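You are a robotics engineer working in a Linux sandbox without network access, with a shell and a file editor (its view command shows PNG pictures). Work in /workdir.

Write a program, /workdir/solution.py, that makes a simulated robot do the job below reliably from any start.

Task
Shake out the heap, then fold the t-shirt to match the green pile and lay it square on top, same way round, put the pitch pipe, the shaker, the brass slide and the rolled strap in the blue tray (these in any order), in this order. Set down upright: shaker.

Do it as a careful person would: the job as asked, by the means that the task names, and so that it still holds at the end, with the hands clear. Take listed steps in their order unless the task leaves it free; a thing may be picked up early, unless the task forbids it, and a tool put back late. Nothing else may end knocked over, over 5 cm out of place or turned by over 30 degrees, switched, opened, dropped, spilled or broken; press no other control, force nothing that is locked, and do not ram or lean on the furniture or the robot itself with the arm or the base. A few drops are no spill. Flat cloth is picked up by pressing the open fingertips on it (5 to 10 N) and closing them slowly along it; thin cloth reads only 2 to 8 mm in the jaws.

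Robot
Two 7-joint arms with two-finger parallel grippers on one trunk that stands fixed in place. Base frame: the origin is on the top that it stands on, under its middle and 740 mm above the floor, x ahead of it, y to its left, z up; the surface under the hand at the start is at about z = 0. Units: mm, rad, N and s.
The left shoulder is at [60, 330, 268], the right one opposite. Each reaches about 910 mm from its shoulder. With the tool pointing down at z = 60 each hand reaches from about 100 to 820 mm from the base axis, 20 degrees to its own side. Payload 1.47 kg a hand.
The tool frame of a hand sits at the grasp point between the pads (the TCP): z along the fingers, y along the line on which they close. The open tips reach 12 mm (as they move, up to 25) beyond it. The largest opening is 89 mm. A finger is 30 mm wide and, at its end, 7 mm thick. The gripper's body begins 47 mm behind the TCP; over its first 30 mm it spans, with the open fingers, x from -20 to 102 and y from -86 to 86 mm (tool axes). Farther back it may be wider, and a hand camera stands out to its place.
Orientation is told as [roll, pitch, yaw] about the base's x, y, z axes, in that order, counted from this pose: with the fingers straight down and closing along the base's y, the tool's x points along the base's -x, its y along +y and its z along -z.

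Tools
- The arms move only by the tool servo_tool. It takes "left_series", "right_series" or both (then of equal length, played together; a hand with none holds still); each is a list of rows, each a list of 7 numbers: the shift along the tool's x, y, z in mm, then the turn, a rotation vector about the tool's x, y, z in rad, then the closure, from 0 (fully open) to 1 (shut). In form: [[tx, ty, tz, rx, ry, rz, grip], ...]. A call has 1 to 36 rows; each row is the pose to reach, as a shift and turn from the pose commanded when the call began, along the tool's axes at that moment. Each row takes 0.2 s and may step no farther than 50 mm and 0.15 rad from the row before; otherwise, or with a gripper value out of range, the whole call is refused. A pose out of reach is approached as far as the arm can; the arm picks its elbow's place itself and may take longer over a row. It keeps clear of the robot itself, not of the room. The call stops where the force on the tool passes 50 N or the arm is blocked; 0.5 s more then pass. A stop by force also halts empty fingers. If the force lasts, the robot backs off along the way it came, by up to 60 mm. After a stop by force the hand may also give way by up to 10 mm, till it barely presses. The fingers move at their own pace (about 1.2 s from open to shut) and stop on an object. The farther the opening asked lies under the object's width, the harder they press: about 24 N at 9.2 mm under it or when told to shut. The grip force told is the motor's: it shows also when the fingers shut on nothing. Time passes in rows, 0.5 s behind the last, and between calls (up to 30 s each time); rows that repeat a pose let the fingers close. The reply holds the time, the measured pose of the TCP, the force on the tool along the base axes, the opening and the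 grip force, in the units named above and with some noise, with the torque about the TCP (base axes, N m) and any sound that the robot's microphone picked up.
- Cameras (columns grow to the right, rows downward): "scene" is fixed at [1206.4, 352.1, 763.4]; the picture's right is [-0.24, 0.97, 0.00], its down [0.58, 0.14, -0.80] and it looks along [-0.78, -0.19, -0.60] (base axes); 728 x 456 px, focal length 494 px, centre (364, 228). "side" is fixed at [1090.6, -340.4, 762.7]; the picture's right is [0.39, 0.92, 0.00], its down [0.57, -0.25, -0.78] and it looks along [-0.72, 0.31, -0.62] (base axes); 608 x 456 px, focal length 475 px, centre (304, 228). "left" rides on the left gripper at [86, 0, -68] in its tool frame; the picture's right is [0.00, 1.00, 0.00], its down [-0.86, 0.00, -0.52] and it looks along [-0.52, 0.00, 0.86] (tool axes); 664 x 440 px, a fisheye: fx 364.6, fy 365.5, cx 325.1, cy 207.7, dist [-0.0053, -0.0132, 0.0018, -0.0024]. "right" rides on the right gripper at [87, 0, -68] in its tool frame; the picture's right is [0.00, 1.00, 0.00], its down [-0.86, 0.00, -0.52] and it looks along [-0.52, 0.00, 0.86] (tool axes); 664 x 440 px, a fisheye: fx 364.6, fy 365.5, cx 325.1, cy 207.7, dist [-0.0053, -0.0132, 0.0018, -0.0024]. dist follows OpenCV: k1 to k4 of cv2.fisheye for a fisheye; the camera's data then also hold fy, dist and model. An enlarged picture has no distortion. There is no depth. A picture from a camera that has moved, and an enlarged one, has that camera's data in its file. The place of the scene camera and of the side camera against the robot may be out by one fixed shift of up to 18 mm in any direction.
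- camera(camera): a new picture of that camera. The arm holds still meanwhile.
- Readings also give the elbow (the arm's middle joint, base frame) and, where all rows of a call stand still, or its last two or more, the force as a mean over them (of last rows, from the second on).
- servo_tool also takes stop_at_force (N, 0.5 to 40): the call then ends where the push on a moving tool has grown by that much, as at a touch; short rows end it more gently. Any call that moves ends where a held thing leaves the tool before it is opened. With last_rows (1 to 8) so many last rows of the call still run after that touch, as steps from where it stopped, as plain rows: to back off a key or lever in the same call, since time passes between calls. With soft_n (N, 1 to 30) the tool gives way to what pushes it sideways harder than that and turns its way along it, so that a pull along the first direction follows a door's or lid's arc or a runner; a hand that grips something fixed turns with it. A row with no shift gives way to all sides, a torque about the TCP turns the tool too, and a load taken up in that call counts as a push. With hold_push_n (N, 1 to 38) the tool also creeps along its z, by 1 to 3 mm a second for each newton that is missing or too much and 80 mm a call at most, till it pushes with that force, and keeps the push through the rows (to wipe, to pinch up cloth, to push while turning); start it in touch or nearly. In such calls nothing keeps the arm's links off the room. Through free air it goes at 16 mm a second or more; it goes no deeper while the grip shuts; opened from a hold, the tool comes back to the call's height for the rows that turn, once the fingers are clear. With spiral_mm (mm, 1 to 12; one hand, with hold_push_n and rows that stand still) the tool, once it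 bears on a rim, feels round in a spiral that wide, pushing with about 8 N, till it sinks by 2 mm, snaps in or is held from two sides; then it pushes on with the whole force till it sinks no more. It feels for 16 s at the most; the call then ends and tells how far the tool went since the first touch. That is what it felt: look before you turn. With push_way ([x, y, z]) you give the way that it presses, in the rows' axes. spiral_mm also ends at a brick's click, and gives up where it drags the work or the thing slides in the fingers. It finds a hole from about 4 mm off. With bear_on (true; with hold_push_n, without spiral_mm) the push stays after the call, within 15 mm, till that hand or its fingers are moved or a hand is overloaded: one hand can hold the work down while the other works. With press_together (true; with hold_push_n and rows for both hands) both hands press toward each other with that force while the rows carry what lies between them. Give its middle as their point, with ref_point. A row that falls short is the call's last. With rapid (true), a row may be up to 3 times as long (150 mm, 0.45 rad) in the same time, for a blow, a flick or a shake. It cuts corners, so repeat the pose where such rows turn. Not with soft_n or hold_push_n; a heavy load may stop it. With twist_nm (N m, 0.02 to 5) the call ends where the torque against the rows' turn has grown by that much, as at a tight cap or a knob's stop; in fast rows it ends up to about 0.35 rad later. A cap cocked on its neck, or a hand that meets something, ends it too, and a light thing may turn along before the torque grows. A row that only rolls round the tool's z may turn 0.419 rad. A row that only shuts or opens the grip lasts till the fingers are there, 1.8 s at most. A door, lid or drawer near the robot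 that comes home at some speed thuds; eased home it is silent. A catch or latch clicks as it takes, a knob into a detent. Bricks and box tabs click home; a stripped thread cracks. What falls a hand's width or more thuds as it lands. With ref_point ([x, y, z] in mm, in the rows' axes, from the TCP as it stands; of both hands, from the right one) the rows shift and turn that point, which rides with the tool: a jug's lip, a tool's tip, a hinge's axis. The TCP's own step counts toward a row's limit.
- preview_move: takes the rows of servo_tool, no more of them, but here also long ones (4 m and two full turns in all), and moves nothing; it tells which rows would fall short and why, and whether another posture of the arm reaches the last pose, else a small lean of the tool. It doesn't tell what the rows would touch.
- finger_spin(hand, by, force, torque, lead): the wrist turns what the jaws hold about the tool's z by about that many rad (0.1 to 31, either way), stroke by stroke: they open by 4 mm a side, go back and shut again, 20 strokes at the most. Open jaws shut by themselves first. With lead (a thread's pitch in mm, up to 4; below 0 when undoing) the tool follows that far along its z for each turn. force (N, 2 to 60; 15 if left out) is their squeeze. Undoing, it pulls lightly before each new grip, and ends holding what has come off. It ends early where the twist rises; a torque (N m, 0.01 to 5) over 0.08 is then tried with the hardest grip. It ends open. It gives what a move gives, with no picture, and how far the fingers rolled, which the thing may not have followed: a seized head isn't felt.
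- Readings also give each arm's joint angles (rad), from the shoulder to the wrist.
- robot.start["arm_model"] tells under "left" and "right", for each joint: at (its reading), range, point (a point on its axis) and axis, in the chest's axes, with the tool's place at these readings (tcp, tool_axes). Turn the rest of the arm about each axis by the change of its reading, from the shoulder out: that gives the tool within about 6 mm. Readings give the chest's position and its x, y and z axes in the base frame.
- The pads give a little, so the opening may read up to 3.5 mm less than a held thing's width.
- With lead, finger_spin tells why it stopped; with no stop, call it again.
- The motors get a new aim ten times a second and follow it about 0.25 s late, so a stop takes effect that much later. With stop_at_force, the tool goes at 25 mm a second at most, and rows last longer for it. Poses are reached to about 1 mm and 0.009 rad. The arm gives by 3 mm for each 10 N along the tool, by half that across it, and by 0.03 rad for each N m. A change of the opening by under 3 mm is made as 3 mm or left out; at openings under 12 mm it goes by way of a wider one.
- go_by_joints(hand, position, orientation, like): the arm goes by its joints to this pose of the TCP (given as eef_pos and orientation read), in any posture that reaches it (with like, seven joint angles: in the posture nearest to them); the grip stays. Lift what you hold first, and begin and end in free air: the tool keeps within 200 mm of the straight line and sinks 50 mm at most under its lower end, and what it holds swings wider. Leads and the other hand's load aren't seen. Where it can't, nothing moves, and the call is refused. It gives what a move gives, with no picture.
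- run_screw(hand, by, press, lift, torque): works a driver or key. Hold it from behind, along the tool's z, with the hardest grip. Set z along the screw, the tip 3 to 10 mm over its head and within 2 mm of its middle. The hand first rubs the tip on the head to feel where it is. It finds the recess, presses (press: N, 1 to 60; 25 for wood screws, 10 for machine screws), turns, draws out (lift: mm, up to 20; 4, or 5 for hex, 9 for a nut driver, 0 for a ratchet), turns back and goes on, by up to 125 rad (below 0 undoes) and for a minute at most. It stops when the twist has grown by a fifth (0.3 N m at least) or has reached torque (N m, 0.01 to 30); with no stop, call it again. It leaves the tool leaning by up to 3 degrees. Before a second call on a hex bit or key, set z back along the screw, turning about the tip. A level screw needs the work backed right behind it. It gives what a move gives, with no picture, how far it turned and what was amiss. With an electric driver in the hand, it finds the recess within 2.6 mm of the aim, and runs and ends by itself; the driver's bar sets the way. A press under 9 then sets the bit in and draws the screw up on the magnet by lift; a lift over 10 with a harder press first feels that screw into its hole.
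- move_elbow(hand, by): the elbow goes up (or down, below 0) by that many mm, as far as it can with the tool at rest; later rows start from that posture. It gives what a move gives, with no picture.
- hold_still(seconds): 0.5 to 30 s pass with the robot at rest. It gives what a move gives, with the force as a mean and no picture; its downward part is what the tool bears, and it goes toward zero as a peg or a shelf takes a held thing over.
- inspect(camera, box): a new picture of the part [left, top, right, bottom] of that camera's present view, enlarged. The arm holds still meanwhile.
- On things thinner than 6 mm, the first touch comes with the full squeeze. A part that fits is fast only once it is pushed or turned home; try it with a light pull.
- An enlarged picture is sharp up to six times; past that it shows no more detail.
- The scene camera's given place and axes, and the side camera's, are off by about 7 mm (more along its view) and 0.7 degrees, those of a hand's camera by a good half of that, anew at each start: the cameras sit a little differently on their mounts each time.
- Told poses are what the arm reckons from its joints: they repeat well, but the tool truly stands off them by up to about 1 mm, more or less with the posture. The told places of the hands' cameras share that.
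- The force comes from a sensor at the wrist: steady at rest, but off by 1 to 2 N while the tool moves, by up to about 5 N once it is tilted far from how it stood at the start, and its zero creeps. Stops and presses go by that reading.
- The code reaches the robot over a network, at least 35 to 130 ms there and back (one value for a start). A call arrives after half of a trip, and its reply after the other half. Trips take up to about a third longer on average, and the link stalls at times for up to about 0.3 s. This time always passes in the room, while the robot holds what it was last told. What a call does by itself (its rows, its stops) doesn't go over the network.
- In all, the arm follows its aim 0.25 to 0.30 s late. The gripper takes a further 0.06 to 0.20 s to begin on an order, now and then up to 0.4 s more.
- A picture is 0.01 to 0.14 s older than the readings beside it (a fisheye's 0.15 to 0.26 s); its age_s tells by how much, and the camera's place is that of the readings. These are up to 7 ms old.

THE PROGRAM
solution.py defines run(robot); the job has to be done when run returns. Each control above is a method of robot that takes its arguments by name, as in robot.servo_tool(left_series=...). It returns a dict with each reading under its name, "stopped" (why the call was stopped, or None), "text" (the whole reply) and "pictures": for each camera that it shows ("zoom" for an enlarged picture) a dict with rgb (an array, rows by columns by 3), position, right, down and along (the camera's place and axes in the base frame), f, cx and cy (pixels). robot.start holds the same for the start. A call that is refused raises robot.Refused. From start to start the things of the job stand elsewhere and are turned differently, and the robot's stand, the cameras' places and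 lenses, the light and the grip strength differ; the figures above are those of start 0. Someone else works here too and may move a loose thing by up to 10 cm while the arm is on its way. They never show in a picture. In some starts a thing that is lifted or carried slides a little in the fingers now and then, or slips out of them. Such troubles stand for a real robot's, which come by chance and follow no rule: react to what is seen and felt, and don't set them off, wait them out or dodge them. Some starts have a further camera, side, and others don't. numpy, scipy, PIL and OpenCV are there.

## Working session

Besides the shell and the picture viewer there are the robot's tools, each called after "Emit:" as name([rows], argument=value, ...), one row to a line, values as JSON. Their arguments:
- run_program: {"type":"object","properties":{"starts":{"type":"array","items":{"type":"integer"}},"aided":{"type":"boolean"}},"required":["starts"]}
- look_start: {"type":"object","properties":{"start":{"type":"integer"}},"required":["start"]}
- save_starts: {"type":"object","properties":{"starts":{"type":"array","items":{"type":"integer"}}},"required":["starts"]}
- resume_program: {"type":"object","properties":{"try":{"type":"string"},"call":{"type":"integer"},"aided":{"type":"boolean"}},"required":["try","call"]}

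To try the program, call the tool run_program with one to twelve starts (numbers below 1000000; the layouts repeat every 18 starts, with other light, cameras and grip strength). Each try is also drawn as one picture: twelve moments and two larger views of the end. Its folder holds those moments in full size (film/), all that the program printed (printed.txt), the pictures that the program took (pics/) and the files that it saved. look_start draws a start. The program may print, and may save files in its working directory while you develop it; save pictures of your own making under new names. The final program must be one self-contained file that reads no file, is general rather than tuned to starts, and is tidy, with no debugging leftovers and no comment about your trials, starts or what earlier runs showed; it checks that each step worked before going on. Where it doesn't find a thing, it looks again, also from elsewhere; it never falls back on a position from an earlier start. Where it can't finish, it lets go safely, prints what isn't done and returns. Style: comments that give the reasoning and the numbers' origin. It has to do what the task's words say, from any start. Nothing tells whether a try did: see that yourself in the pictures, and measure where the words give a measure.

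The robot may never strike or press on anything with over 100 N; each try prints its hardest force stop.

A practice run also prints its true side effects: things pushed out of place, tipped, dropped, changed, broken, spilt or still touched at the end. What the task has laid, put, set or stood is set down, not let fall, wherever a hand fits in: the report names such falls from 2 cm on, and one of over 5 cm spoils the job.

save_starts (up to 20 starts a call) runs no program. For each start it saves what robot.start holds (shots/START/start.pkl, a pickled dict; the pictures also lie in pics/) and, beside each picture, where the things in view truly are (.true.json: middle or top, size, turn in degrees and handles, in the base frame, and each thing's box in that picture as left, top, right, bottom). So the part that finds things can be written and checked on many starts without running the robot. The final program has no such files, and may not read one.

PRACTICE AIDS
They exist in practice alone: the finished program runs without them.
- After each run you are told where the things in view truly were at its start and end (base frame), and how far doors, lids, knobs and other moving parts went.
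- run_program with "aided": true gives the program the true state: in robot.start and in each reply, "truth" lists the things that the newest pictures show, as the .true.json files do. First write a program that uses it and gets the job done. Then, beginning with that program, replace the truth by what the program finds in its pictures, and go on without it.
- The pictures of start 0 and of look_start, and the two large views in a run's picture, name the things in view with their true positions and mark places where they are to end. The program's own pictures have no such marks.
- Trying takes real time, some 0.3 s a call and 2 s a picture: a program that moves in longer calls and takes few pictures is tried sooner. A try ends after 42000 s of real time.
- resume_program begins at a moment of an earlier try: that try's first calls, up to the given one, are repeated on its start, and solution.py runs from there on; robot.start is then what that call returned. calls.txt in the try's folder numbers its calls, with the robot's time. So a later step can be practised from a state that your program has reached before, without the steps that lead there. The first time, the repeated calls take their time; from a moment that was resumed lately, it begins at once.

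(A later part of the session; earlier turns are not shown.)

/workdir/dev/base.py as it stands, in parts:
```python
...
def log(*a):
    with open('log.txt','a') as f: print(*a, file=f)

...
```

Emit:
run_program(starts=[0,1,2,3,4,5,7,9,10,11,12,16], aided=true)

```text
start 0: the program ran to its end; ended at 157 s after 72 calls; force stops 0; side effects: none; picture: runs/010_start0/film.png
truly, at the start (base frame, mm): green t-shirt middle [620.0, -365.0, 34.0], its own corners (two of the hem, then the upper outer ends) [[551.0, -367.0, 2.0], [607.0, -366.0, 1.0], [652.0, -457.0, 1.0], [558.0, -285.0, 5.0]], the middle of its top edge [712.0, -367.0, 2.0], 21% lying open; pitch pipe middle [236.0, 471.0, 9.0], turned -90.0 degrees; lesson box top [454.0, 429.0, 4.0], turned -92.0 degrees; shaker middle [219.0, 401.0, 26.0], turned -100.0 degrees; brass slide middle [298.0, 468.0, 25.0], turned -85.0 degrees; rolled strap middle [320.0, 366.0, 20.0], turned -90.0 degrees; folded green t-shirt middle [318.0, -247.0, 39.0], turned -71.0 degrees; folded green t-shirt middle [316.0, -242.0, 18.0], turned -74.0 degrees; shirt board middle [314.0, -245.0, 4.0], turned -73.0 degrees
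truly, at the end (base frame, mm): green t-shirt middle [354.0, -208.0, 53.0], its own corners (two of the hem, then the upper outer ends) [[440.0, -134.0, 30.0], [463.0, -107.0, 3.0], [497.0, -182.0, 7.0], [278.0, -212.0, 70.0]], the middle of its top edge [378.0, -288.0, 65.0], 32% lying open; pitch pipe middle [236.0, 471.0, 9.0], turned -90.0 degrees; lesson box top [454.0, 429.0, 4.0], turned -92.0 degrees; shaker middle [219.0, 401.0, 26.0], turned -100.0 degrees; brass slide middle [298.0, 468.0, 25.0], turned -85.0 degrees; rolled strap middle [320.0, 366.0, 20.0], turned -90.0 degrees; folded green t-shirt middle [318.0, -247.0, 39.0], turned -71.0 degrees; folded green t-shirt middle [316.0, -242.0, 18.0], turned -74.0 degrees; shirt board middle [314.0, -245.0, 4.0], turned -73.0 degrees; blue tray middle [454.0, 429.0, 18.0], turned -92.0 degrees

start 1: the program ran to its end; ended at 150 s after 70 calls; force stops 0; side effects: none; picture: runs/010_start1/film.png
truly, at the start (base frame, mm): green t-shirt middle [577.0, -372.0, 34.0], its own corners (two of the hem, then the upper outer ends) [[508.0, -367.0, 2.0], [563.0, -372.0, 1.0], [598.0, -468.0, 1.0], [524.0, -286.0, 5.0]], the middle of its top edge [667.0, -385.0, 2.0], 21% lying open; pitch pipe middle [184.0, 424.0, 9.0], turned -102.0 degrees; lesson box top [398.0, 416.0, 4.0], turned -87.0 degrees; shaker middle [175.0, 321.0, 26.0], turned -107.0 degrees; brass slide middle [259.0, 407.0, 25.0], turned -60.0 degrees; rolled strap middle [256.0, 332.0, 20.0], turned -99.0 degrees
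truly, at the end (base frame, mm): green t-shirt middle [269.0, -217.0, 45.0], its own corners (two of the hem, then the upper outer ends) [[280.0, -318.0, 70.0], [265.0, -344.0, 51.0], [218.0, -174.0, 15.0], [301.0, -160.0, 35.0]], the middle of its top edge [263.0, -74.0, 2.0], 28% lying open; pitch pipe middle [184.0, 424.0, 9.0], turned -102.0 degrees; lesson box top [398.0, 416.0, 4.0], turned -87.0 degrees; shaker middle [175.0, 321.0, 26.0], turned -107.0 degrees; brass slide middle [259.0, 407.0, 25.0], turned -60.0 degrees; rolled strap middle [256.0, 332.0, 20.0], turned -99.0 degrees; folded green t-shirt middle [289.0, -328.0, 39.0], turned -97.0 degrees; folded green t-shirt middle [288.0, -330.0, 18.0], turned -100.0 degrees; shirt board middle [287.0, -324.0, 4.0], turned -98.0 degrees; blue tray middle [398.0, 416.0, 18.0], turned -87.0 degrees

start 2: the program ran to its end; ended at 155 s after 78 calls; force stops 0; side effects: none; picture: runs/010_start2/film.png
truly, at the start (base frame, mm): green t-shirt middle [562.0, -426.0, 34.0], its own corners (two of the hem, then the upper outer ends) [[493.0, -426.0, 2.0], [549.0, -427.0, 1.0], [590.0, -520.0, 1.0], [504.0, -344.0, 5.0]], the middle of its top edge [654.0, -432.0, 2.0], 21% lying open; pitch pipe middle [190.0, 268.0, 9.0], turned -87.0 degrees; lesson box top [400.0, 269.0, 4.0], turned -88.0 degrees; shaker middle [174.0, 188.0, 26.0], turned -91.0 degrees; brass slide middle [271.0, 268.0, 25.0], turned -67.0 degrees; rolled strap middle [254.0, 175.0, 20.0], turned -98.0 degrees; blue tray middle [400.0, 269.0, 18.0], turned -88.0 degrees; napkin middle [582.0, 262.0, 18.0], its own corners [[606.0, 371.0, 1.0], [562.0, 289.0, 2.0], [546.0, 130.0, 1.0], [634.0, 239.0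, 1.0]], 26% lying open
truly, at the end (base frame, mm): green t-shirt middle [316.0, -467.0, 63.0], its own corners (two of the hem, then the upper outer ends) [[413.0, -401.0, 39.0], [399.0, -533.0, 65.0], [358.0, -546.0, 64.0], [408.0, -364.0, 10.0]], the middle of its top edge [396.0, -461.0, 51.0], 28% lying open; pitch pipe middle [190.0, 268.0, 9.0], turned -87.0 degrees; lesson box top [400.0, 269.0, 4.0], turned -88.0 degrees; shaker middle [174.0, 188.0, 26.0], turned -91.0 degrees; brass slide middle [271.0, 268.0, 25.0], turned -67.0 degrees; rolled strap middle [254.0, 175.0, 20.0], turned -98.0 degrees; folded green t-shirt middle [291.0, -470.0, 39.0], turned -87.0 degrees; folded green t-shirt middle [291.0, -466.0, 18.0], turned -90.0 degrees; shirt board middle [289.0, -468.0, 4.0], turned -88.0 degrees

start 3: the program ran to its end; ended at 154 s after 71 calls; force stops 0; side effects: none; picture: runs/010_start3/film.png
truly, at the start (base frame, mm): green t-shirt middle [639.0, -255.0, 34.0], its own corners (two of the hem, then the upper outer ends) [[570.0, -251.0, 2.0], [625.0, -255.0, 1.0], [662.0, -350.0, 1.0], [584.0, -170.0, 5.0]], the middle of its top edge [730.0, -265.0, 2.0], 21% lying open; pitch pipe middle [240.0, 508.0, 9.0], turned -89.0 degrees; lesson box top [446.0, 490.0, 4.0], turned -94.0 degrees; shaker middle [228.0, 420.0, 26.0], turned -106.0 degrees; brass slide middle [314.0, 516.0, 25.0], turned -103.0 degrees; rolled strap middle [313.0, 421.0, 20.0], turned -98.0 degrees; folded green t-shirt middle [363.0, -249.0, 39.0], turned -85.0 degrees; folded green t-shirt middle [363.0, -243.0, 18.0], turned -87.0 degrees; shirt board middle [360.0, -246.0, 4.0], turned -86.0 degrees
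truly, at the end (base frame, mm): green t-shirt middle [357.0, -206.0, 54.0], its own corners (two of the hem, then the upper outer ends) [[424.0, -169.0, 40.0], [357.0, -262.0, 59.0], [366.0, -238.0, 65.0], [366.0, -139.0, 28.0]], the middle of its top edge [468.0, -229.0, 51.0], 25% lying open; pitch pipe middle [240.0, 508.0, 9.0], turned -89.0 degrees; lesson box top [446.0, 490.0, 4.0], turned -94.0 degrees; shaker middle [228.0, 420.0, 26.0], turned -106.0 degrees; brass slide middle [314.0, 516.0, 25.0], turned -103.0 degrees; rolled strap middle [313.0, 421.0, 20.0], turned -98.0 degrees; folded green t-shirt middle [381.0, -303.0, 39.0], turned -72.0 degrees; folded green t-shirt middle [363.0, -243.0, 18.0], turned -87.0 degrees; shirt board middle [360.0, -246.0, 4.0], turned -86.0 degrees; blue tray middle [446.0, 490.0, 18.0], turned -94.0 degrees

start 4: the program ran to its end; ended at 149 s after 72 calls; force stops 0; side effects: none; picture: runs/010_start4/film.png
truly, at the start (base frame, mm): green t-shirt middle [633.0, -293.0, 34.0], its own corners (two of the hem, then the upper outer ends) [[564.0, -286.0, 2.0], [620.0, -292.0, 1.0], [652.0, -389.0, 1.0], [581.0, -206.0, 5.0]], the middle of its top edge [723.0, -306.0, 2.0], 21% lying open; pitch pipe middle [228.0, 506.0, 9.0], turned -77.0 degrees; lesson box top [439.0, 499.0, 4.0], turned -90.0 degrees; shaker middle [239.0, 416.0, 26.0], turned -61.0 degrees; brass slide middle [305.0, 524.0, 25.0], turned -86.0 degrees; rolled strap middle [309.0, 445.0, 20.0], turned -87.0 degrees; folded green t-shirt middle [335.0, -202.0, 39.0], turned -110.0 degrees; folded green t-shirt middle [333.0, -196.0, 18.0], turned -112.0 degrees; shirt board middle [333.0, -198.0, 4.0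], turned -111.0 degrees
truly, at the end (base frame, mm): green t-shirt middle [307.0, -136.0, 59.0], its own corners (two of the hem, then the upper outer ends) [[420.0, -194.0, 69.0], [279.0, -39.0, 7.0], [249.0, 0.0, 12.0], [362.0, -181.0, 59.0]], the middle of its top edge [285.0, -136.0, 105.0], 24% lying open; pitch pipe middle [228.0, 506.0, 9.0], turned -77.0 degrees; lesson box top [439.0, 499.0, 4.0], turned -90.0 degrees; shaker middle [239.0, 416.0, 26.0], turned -61.0 degrees; brass slide middle [305.0, 524.0, 25.0], turned -86.0 degrees; rolled strap middle [309.0, 445.0, 20.0], turned -87.0 degrees; folded green t-shirt middle [335.0, -202.0, 39.0], turned -110.0 degrees; folded green t-shirt middle [333.0, -196.0, 18.0], turned -112.0 degrees; shirt board middle [333.0, -198.0, 4.0], turned -111.0 degrees; blue tray middle [439.0, 499.0, 18.0], turned -90.0 degrees

start 5: the program ran to its end; ended at 164 s after 78 calls; force stops 0; side effects: none; picture: runs/010_start5/film.png
truly, at the start (base frame, mm): green t-shirt middle [636.0, -382.0, 34.0], its own corners (two of the hem, then the upper outer ends) [[567.0, -385.0, 2.0], [623.0, -383.0, 1.0], [668.0, -474.0, 1.0], [573.0, -303.0, 5.0]], the middle of its top edge [728.0, -383.0, 2.0], 21% lying open; pitch pipe middle [238.0, 414.0, 9.0], turned -92.0 degrees; lesson box top [452.0, 422.0, 4.0], turned -87.0 degrees; shaker middle [238.0, 312.0, 26.0], turned -81.0 degrees; brass slide middle [300.0, 413.0, 25.0], turned -90.0 degrees; rolled strap middle [317.0, 319.0, 20.0], turned -87.0 degrees; blue tray middle [452.0, 422.0, 18.0], turned -87.0 degrees; napkin middle [632.0, 412.0, 18.0], its own corners [[656.0, 521.0, 1.0], [612.0, 439.0, 2.0], [596.0, 280.0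, 1.0], [684.0, 389.0, 1.0]], 26% lying open
truly, at the end (base frame, mm): green t-shirt middle [373.0, -378.0, 60.0], its own corners (two of the hem, then the upper outer ends) [[429.0, -341.0, 60.0], [389.0, -429.0, 51.0], [463.0, -510.0, 1.0], [427.0, -375.0, 56.0]], the middle of its top edge [468.0, -403.0, 14.0], 32% lying open; pitch pipe middle [238.0, 414.0, 9.0], turned -92.0 degrees; lesson box top [452.0, 422.0, 4.0], turned -87.0 degrees; shaker middle [238.0, 312.0, 26.0], turned -81.0 degrees; brass slide middle [300.0, 413.0, 25.0], turned -90.0 degrees; rolled strap middle [317.0, 319.0, 20.0], turned -87.0 degrees; folded green t-shirt middle [351.0, -368.0, 39.0], turned -104.0 degrees; folded green t-shirt middle [349.0, -366.0, 18.0], turned -107.0 degrees; shirt board middle [349.0, -364.0, 4.0], turned -105.0 degrees; blue tray middle [452.0, 422.0, 18.0], turned -87.0 degrees

start 7: the program ran to its end; ended at 150 s after 71 calls; force stops 0; side effects: none; picture: runs/010_start7/film.png
truly, at the start (base frame, mm): green t-shirt middle [568.0, -67.0, 34.0], its own corners (two of the hem, then the upper outer ends) [[499.0, -64.0, 2.0], [554.0, -67.0, 1.0], [592.0, -162.0, 1.0], [512.0, 17.0, 5.0]], the middle of its top edge [659.0, -77.0, 2.0], 21% lying open; pitch pipe middle [198.0, 662.0, 9.0], turned -78.0 degrees; lesson box top [395.0, 679.0, 4.0], turned -90.0 degrees; shaker middle [172.0, 573.0, 26.0], turned -104.0 degrees; brass slide middle [264.0, 651.0, 25.0], turned -73.0 degrees; rolled strap middle [256.0, 580.0, 20.0], turned -93.0 degrees; folded green t-shirt middle [275.0, -93.0, 39.0], turned -94.0 degrees; folded green t-shirt middle [273.0, -93.0, 18.0], turned -96.0 degrees; shirt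 board middle [272.0, -89.0, 4.0], turned -95.0 degrees
truly, at the end (base frame, mm): green t-shirt middle [279.0, -44.0, 58.0], its own corners (two of the hem, then the upper outer ends) [[231.0, -22.0, 52.0], [268.0, -172.0, 53.0], [293.0, 12.0, 30.0], [263.0, 69.0, 8.0]], the middle of its top edge [319.0, 71.0, 1.0], 24% lying open; pitch pipe middle [198.0, 662.0, 9.0], turned -78.0 degrees; lesson box top [395.0, 679.0, 4.0], turned -90.0 degrees; shaker middle [172.0, 573.0, 26.0], turned -104.0 degrees; brass slide middle [264.0, 651.0, 25.0], turned -73.0 degrees; rolled strap middle [256.0, 580.0, 20.0], turned -93.0 degrees; folded green t-shirt middle [275.0, -93.0, 39.0], turned -94.0 degrees; folded green t-shirt middle [273.0, -93.0, 18.0], turned -96.0 degrees; shirt board middle [272.0, -89.0, 4.0], turned -95.0 degrees; blue tray middle [395.0, 679.0, 18.0], turned -90.0 degrees; napkin middle [582.0, 662.0, 18.0], its own corners [[606.0, 771.0, 1.0], [562.0, 689.0, 2.0], [546.0, 530.0, 1.0], [634.0, 639.0, 1.0]], 26% lying open

start 9: the program ran to its end; ended at 149 s after 73 calls; force stops 0; side effects: none; picture: runs/010_start9/film.png
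truly, at the start (base frame, mm): green t-shirt middle [640.0, -381.0, 34.0], its own corners (two of the hem, then the upper outer ends) [[571.0, -383.0, 2.0], [627.0, -382.0, 1.0], [671.0, -474.0, 1.0], [579.0, -301.0, 5.0]], the middle of its top edge [732.0, -384.0, 2.0], 21% lying open; pitch pipe middle [218.0, 320.0, 9.0], turned -78.0 degrees; lesson box top [455.0, 287.0, 4.0], turned -90.0 degrees; shaker middle [229.0, 234.0, 26.0], turned -67.0 degrees; brass slide middle [337.0, 302.0, 25.0], turned -101.0 degrees; rolled strap middle [330.0, 239.0, 20.0], turned -92.0 degrees; blue tray middle [455.0, 287.0, 18.0], turned -90.0 degrees; napkin middle [632.0, 312.0, 18.0], its own corners [[656.0, 421.0, 1.0], [612.0, 339.0, 2.0], [596.0, 180.0, 1.0], [684.0, 289.0, 1.0]], 26% lying open; folded green t-shirt middle [315.0, -446.0, 39.0], turned -110.0 degrees; folded green t-shirt middle [314.0, -439.0, 18.0], turned -113.0 degrees
truly, at the end (base frame, mm): green t-shirt middle [312.0, -412.0, 53.0], its own corners (two of the hem, then the upper outer ends) [[410.0, -330.0, 2.0], [371.0, -482.0, 65.0], [284.0, -453.0, 58.0], [350.0, -244.0, 13.0]], the middle of its top edge [410.0, -468.0, 51.0], 35% lying open; pitch pipe middle [218.0, 320.0, 9.0], turned -78.0 degrees; lesson box top [455.0, 287.0, 4.0], turned -90.0 degrees; shaker middle [229.0, 234.0, 26.0], turned -67.0 degrees; brass slide middle [337.0, 302.0, 25.0], turned -101.0 degrees; rolled strap middle [330.0, 239.0, 20.0], turned -92.0 degrees; folded green t-shirt middle [315.0, -446.0, 39.0], turned -110.0 degrees; folded green t-shirt middle [314.0, -439.0, 18.0], turned -113.0 degrees; shirt board middle [314.0, -442.0, 4.0], turned -112.0 degrees

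start 10: the program ran to its end; ended at 49 s after 27 calls; force stops 0; side effects: none; picture: runs/010_start10/film.png
truly, at the start (base frame, mm): green t-shirt middle [617.0, -477.0, 34.0], its own corners (two of the hem, then the upper outer ends) [[548.0, -483.0, 2.0], [604.0, -479.0, 1.0], [653.0, -569.0, 1.0], [551.0, -401.0, 5.0]], the middle of its top edge [708.0, -475.0, 2.0], 21% lying open; pitch pipe middle [241.0, 303.0, 9.0], turned -80.0 degrees; lesson box top [445.0, 314.0, 4.0], turned -88.0 degrees; shaker middle [244.0, 231.0, 26.0], turned -81.0 degrees; brass slide middle [309.0, 314.0, 25.0], turned -85.0 degrees; rolled strap middle [319.0, 214.0, 20.0], turned -84.0 degrees; blue tray middle [445.0, 314.0, 18.0], turned -88.0 degrees; napkin middle [632.0, 312.0, 18.0], its own corners [[656.0, 421.0, 1.0], [612.0, 339.0, 2.0], [596.0, 180.0, 1.0], [684.0, 289.0, 1.0]], 26% lying open; folded green t-shirt middle [330.0, -397.0, 39.0], turned -84.0 degrees; folded green t-shirt middle [330.0, -390.0, 18.0], turned -87.0 degrees; shirt board middle [327.0, -394.0, 4.0], turned -85.0 degrees
truly, at the end (base frame, mm): green t-shirt middle [443.0, -79.0, 7.0], its own corners (two of the hem, then the upper outer ends) [[461.0, -158.0, 2.0], [390.0, -196.0, 39.0], [651.0, -207.0, 10.0], [349.0, 161.0, 8.0]], the middle of its top edge [581.0, 45.0, 2.0], 68% lying open; pitch pipe middle [241.0, 303.0, 9.0], turned -80.0 degrees; lesson box top [445.0, 314.0, 4.0], turned -88.0 degrees; shaker middle [244.0, 231.0, 26.0], turned -81.0 degrees; brass slide middle [309.0, 314.0, 25.0], turned -85.0 degrees; rolled strap middle [319.0, 214.0, 20.0], turned -84.0 degrees

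start 11: the program ran to its end; ended at 46 s after 26 calls; force stops 0; side effects: none; picture: runs/010_start11/film.png
truly, at the start (base frame, mm): green t-shirt middle [634.0, -483.0, 34.0], its own corners (two of the hem, then the upper outer ends) [[565.0, -480.0, 2.0], [620.0, -483.0, 1.0], [656.0, -579.0, 1.0], [579.0, -398.0, 5.0]], the middle of its top edge [725.0, -494.0, 2.0], 21% lying open; pitch pipe middle [235.0, 297.0, 9.0], turned -84.0 degrees; lesson box top [450.0, 324.0, 4.0], turned -94.0 degrees; shaker middle [236.0, 231.0, 26.0], turned -95.0 degrees; brass slide middle [330.0, 327.0, 25.0], turned -102.0 degrees; rolled strap middle [302.0, 221.0, 20.0], turned -75.0 degrees; blue tray middle [450.0, 324.0, 18.0], turned -94.0 degrees
truly, at the end (base frame, mm): green t-shirt middle [463.0, -124.0, 5.0], its own corners (two of the hem, then the upper outer ends) [[402.0, -223.0, 2.0], [405.0, -346.0, 2.0], [702.0, -205.0, 5.0], [343.0, 75.0, 14.0]], the middle of its top edge [585.0, 25.0, 2.0], 81% lying open; pitch pipe middle [235.0, 297.0, 9.0], turned -84.0 degrees; lesson box top [450.0, 324.0, 4.0], turned -94.0 degrees; shaker middle [236.0, 231.0, 26.0], turned -95.0 degrees; brass slide middle [330.0, 327.0, 25.0], turned -102.0 degrees; rolled strap middle [302.0, 221.0, 20.0], turned -75.0 degrees

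start 12: the program ran to its end; ended at 48 s after 24 calls; force stops 0; side effects: none; picture: runs/010_start12/film.png
truly, at the start (base frame, mm): green t-shirt middle [631.0, -441.0, 34.0], its own corners (two of the hem, then the upper outer ends) [[561.0, -439.0, 2.0], [617.0, -441.0, 1.0], [655.0, -536.0, 1.0], [574.0, -357.0, 5.0]], the middle of its top edge [722.0, -450.0, 2.0], 21% lying open; pitch pipe middle [237.0, 366.0, 9.0], turned -86.0 degrees; lesson box top [448.0, 352.0, 4.0], turned -89.0 degrees; shaker middle [231.0, 289.0, 26.0], turned -111.0 degrees; brass slide middle [298.0, 380.0, 25.0], turned -57.0 degrees; rolled strap middle [306.0, 287.0, 20.0], turned -67.0 degrees; blue tray middle [448.0, 352.0, 18.0], turned -89.0 degrees; napkin middle [632.0, 362.0, 18.0], its own corners [[656.0, 471.0, 1.0], [612.0, 389.0, 2.0], [596.0, 230.0, 1.0], [684.0, 339.0, 1.0]], 26% lying open
truly, at the end (base frame, mm): green t-shirt middle [463.0, -17.0, 6.0], its own corners (two of the hem, then the upper outer ends) [[423.0, -109.0, 2.0], [406.0, -216.0, 1.0], [692.0, -103.0, 1.0], [342.0, 180.0, 7.0]], the middle of its top edge [585.0, 131.0, 2.0], 80% lying open; pitch pipe middle [237.0, 366.0, 9.0], turned -86.0 degrees; lesson box top [448.0, 352.0, 4.0], turned -89.0 degrees; shaker middle [231.0, 289.0, 26.0], turned -111.0 degrees; brass slide middle [298.0, 380.0, 25.0], turned -57.0 degrees; rolled strap middle [306.0, 287.0, 20.0], turned -67.0 degrees; folded green t-shirt middle [331.0, -386.0, 39.0], turned -67.0 degrees; folded green t-shirt middle [328.0, -384.0, 18.0], turned -69.0 degrees; shirt board middle [327.0, -384.0, 4.0], turned -68.0 degrees

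start 16: the program ran to its end; ended at 150 s after 76 calls; force stops 0; side effects: none; picture: runs/010_start16/film.png
truly, at the start (base frame, mm): green t-shirt middle [524.0, -496.0, 34.0], its own corners (two of the hem, then the upper outer ends) [[455.0, -494.0, 2.0], [511.0, -496.0, 1.0], [550.0, -591.0, 1.0], [467.0, -413.0, 5.0]], the middle of its top edge [616.0, -504.0, 2.0], 21% lying open; pitch pipe middle [135.0, 216.0, 9.0], turned -98.0 degrees; lesson box top [347.0, 190.0, 4.0], turned -94.0 degrees; shaker middle [149.0, 149.0, 26.0], turned -82.0 degrees; brass slide middle [220.0, 204.0, 25.0], turned -91.0 degrees; rolled strap middle [218.0, 113.0, 20.0], turned -82.0 degrees; blue tray middle [347.0, 190.0, 18.0], turned -94.0 degrees; napkin middle [532.0, 212.0, 18.0], its own corners [[556.0, 321.0, 1.0], [512.0, 239.0, 2.0], [496.0, 80.0, 1.0], [584.0, 189.0, 1.0]], 26% lying open
truly, at the end (base frame, mm): green t-shirt middle [273.0, -587.0, 51.0], its own corners (two of the hem, then the upper outer ends) [[452.0, -615.0, 3.0], [432.0, -728.0, 15.0], [215.0, -609.0, 50.0], [260.0, -504.0, 60.0]], the middle of its top edge [75.0, -520.0, 27.0], 46% lying open; pitch pipe middle [135.0, 216.0, 9.0], turned -98.0 degrees; lesson box top [347.0, 190.0, 4.0], turned -94.0 degrees; shaker middle [149.0, 149.0, 26.0], turned -82.0 degrees; brass slide middle [220.0, 204.0, 25.0], turned -91.0 degrees; rolled strap middle [218.0, 113.0, 20.0], turned -82.0 degrees; folded green t-shirt middle [225.0, -566.0, 39.0], turned -109.0 degrees; folded green t-shirt middle [241.0, -566.0, 18.0], turned -113.0 degrees; shirt board middle [241.0, -569.0, 4.0], turned -111.0 degrees
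```

```bash
cd /workdir; cat > dev/grid.py <<'E'
import sys,cv2,numpy as np,re,os
# grid.py out run scale "starts" "stages" [x0 x1 halfwidth]: crops of the plan sketches round the lane, one row per start
out,run,sc,ns,ss=sys.argv[1],sys.argv[2],float(sys.argv[3]),sys.argv[4].split(),sys.argv[5].split()
x0,x1,hw=map(int,sys.argv[6:9]) if len(sys.argv)>6 else (190,760,270)
T=len(ss)>len(ns) or os.environ.get('T')
rows=[]
for n in ns:
    d=f'/workdir/runs/{run}_start{n}'; L=open(d+'/log.txt').read()
    lane=float(re.search(r'lane (\S+)',L).group(1)); r=[]
    for s in ss:
        im=cv2.imread(f'{d}/{s}.jpg'); y=lane; a,b=x0,x1
        if s.startswith('s6'):
            m=re.search(r'pile \(array\(\[\s*(\S+),\s*(\S+)\s*\]',L); y=float(m.group(2).rstrip(']')); a,b=60,60+x1-x0
        if im is None: im=np.zeros((720,1700,3),np.uint8)
        im=cv2.copyMakeBorder(im,0,0,200,200,0); c=int(1050-y)
        im=cv2.resize(im[780-b:780-a,c-hw:c+hw],None,fx=sc,fy=sc,interpolation=cv2.INTER_AREA); cv2.putText(im,f'{n} {s}',(3,14),0,0.5,(0,0,0),2); r.append(im)
    rows.append(r)
cv2.imwrite(out,np.vstack([np.hstack(r) for r in (rows if T else zip(*rows))]))
E
T=1 python3 dev/grid.py viz/m1.png 010 0.56 "0 1 2 3 4" "s3 s40 s41 s42 s5 s6";  T=1 python3 dev/grid.py viz/m2.png 010 0.5 "5 7 9 16" "s3 s3b s40 s41 s42 s5 s6"; for n in 0 1 2 3 4 5 7 9 10 11 12 16; do head -1 runs/010_start$n/log.txt; grep -E "^(final|packet)" runs/010_start$n/log.txt | sed 's/np.float64//g;s/array//g' | cut -c1-170; done
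```

```text
0 ('plain', 0, 'sleeves', 'T1') 02:04:58
packet [587.69625288 120.58555488] [0.9946026  0.10375774] 213.59262864340303 212.06629423885934
final (([ 339.88600458, -213.10352366]), ([0.93501268, 0.35461427]), (278.30876153715496), (210.24203538942535)) 03:25:37
1 ('early', 0, 'sleeves', 'T2') 02:03:38
packet [343.83783529  49.98877506] [ 0.99830393 -0.05821732] 221.17854332949176 202.50352828009187
final (([ 296.88640873, -254.14678056]), ([ 0.99546759, -0.09510135]), (203.89168542535174), (306.759553192979)) 03:21:05
2 ('fast', 0, 'hem', 'T1') 02:03:37
packet [ 569.94312175 -121.42063777] [0.99405342 0.10889347] 227.67148203764646 204.5302942128314
final (([ 309.83268443, -466.13044872]), ([0.9966669 , 0.08157877]), (230.26866839329392), (195.2504619686648)) 03:23:12
3 ('early', 0, 'sleeves', 'T3') 02:04:57
packet [621.05861818 124.40324817] [0.9947032  0.10278885] 238.60354281728866 197.31584317276688
final (([ 374.1089522, -244.8345333]), ([0.99828954, 0.05846368]), (220.91292349938695), (288.513445267098)) 03:26:49
4 ('fast', 0, 'sleeves', 'T2') 02:04:58
packet [396.3637241  178.53997691] [0.9993436  0.03622676] 265.5865560127267 186.56978236604863
final (([ 321.59372873, -158.33747889]), ([ 0.92984246, -0.36795788]), (243.50819376393576), (228.95103384556364)) 03:20:01
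5 ('plain', 1, 'sleeves', 'T1') 02:03:38
packet [580.40574607  34.11696767] [0.98361124 0.18030235] 245.53998972973164 251.8926338028756
final (([ 369.32310419, -376.07537809]), ([ 0.97789676, -0.20908833]), (253.26638768033138), (210.21581204820492)) 03:30:07
7 ('early', 0, 'hem', 'T2') 02:03:39
packet [352.75524809 257.35230755] [ 0.99980356 -0.01982021] 191.7695160281837 211.9865263702852
final (([280.77726507, -60.50454229]), ([0.99855244, 0.0537869 ]), (215.3425970960223), (250.05252130000756)) 03:28:02
9 ('fast', 0, 'sleeves', 'T4') 02:04:55
packet [583. -52.] [ 1.0000000e+00 -2.4492936e-16] 202.0 212.00000000000003
final (([ 324.46425882, -395.05008604]), ([ 0.96238422, -0.27169214]), (213.1299142823408), (274.0574684486754)) 03:22:48
10 ('plain', 1, 'sleeves', 'T2') 02:04:55
11 ('early', 0, 'sleeves', 'T1') 02:03:38
12 ('plain', 1, 'hem', 'T3') 02:04:43
16 ('fast', 0, 'sleeves', 'T1') 02:03:37
packet [ 389. -186.] [ 1.0000000e+00 -2.4492936e-16] 430.0 196.0
final (([ 271.94029827, -573.5585674 ]), ([ 0.90454317, -0.42638206]), (382.68863257540454), (194.46546819485866)) 03:16:35[ WARN:0@0.037] global loadsave.cpp:275 findDecoder imread_('/workdir/runs/010_start0/s42.jpg'): can't open/read file: check file path/integrity
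[ WARN:0@0.079] global loadsave.cpp:275 findDecoder imread_('/workdir/runs/010_start1/s42.jpg'): can't open/read file: check file path/integrity
Traceback (most recent call last):
  File "/workdir/dev/grid.py", line 13, in <module>
    m=re.search(r'pile \(array\(\[\s*(\S+),\s*(\S+)\s*\]',L); y=float(m.group(2).rstrip(']')); a,b=60,60+x1-x0
                                                                      ^^^^^^^
AttributeError: 'NoneType' object has no attribute 'group'
[ WARN:0@0.043] global loadsave.cpp:275 findDecoder imread_('/workdir/runs/010_start5/s42.jpg'): can't open/read file: check file path/integrity
[ WARN:0@0.069] global loadsave.cpp:275 findDecoder imread_('/workdir/runs/010_start7/s3b.jpg'): can't open/read file: check file path/integrity
[ WARN:0@0.107] global loadsave.cpp:275 findDecoder imread_('/workdir/runs/010_start9/s3b.jpg'): can't open/read file: check file path/integrity
[ WARN:0@0.119] global loadsave.cpp:275 findDecoder imread_('/workdir/runs/010_start9/s42.jpg'): can't open/read file: check file path/integrity
[ WARN:0@0.137] global loadsave.cpp:275 findDecoder imread_('/workdir/runs/010_start16/s3b.jpg'): can't open/read file: check file path/integrity
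[ WARN:0@0.150] global loadsave.cpp:275 findDecoder imread_('/workdir/runs/010_start16/s42.jpg'): can't open/read file: check file path/integrity
```

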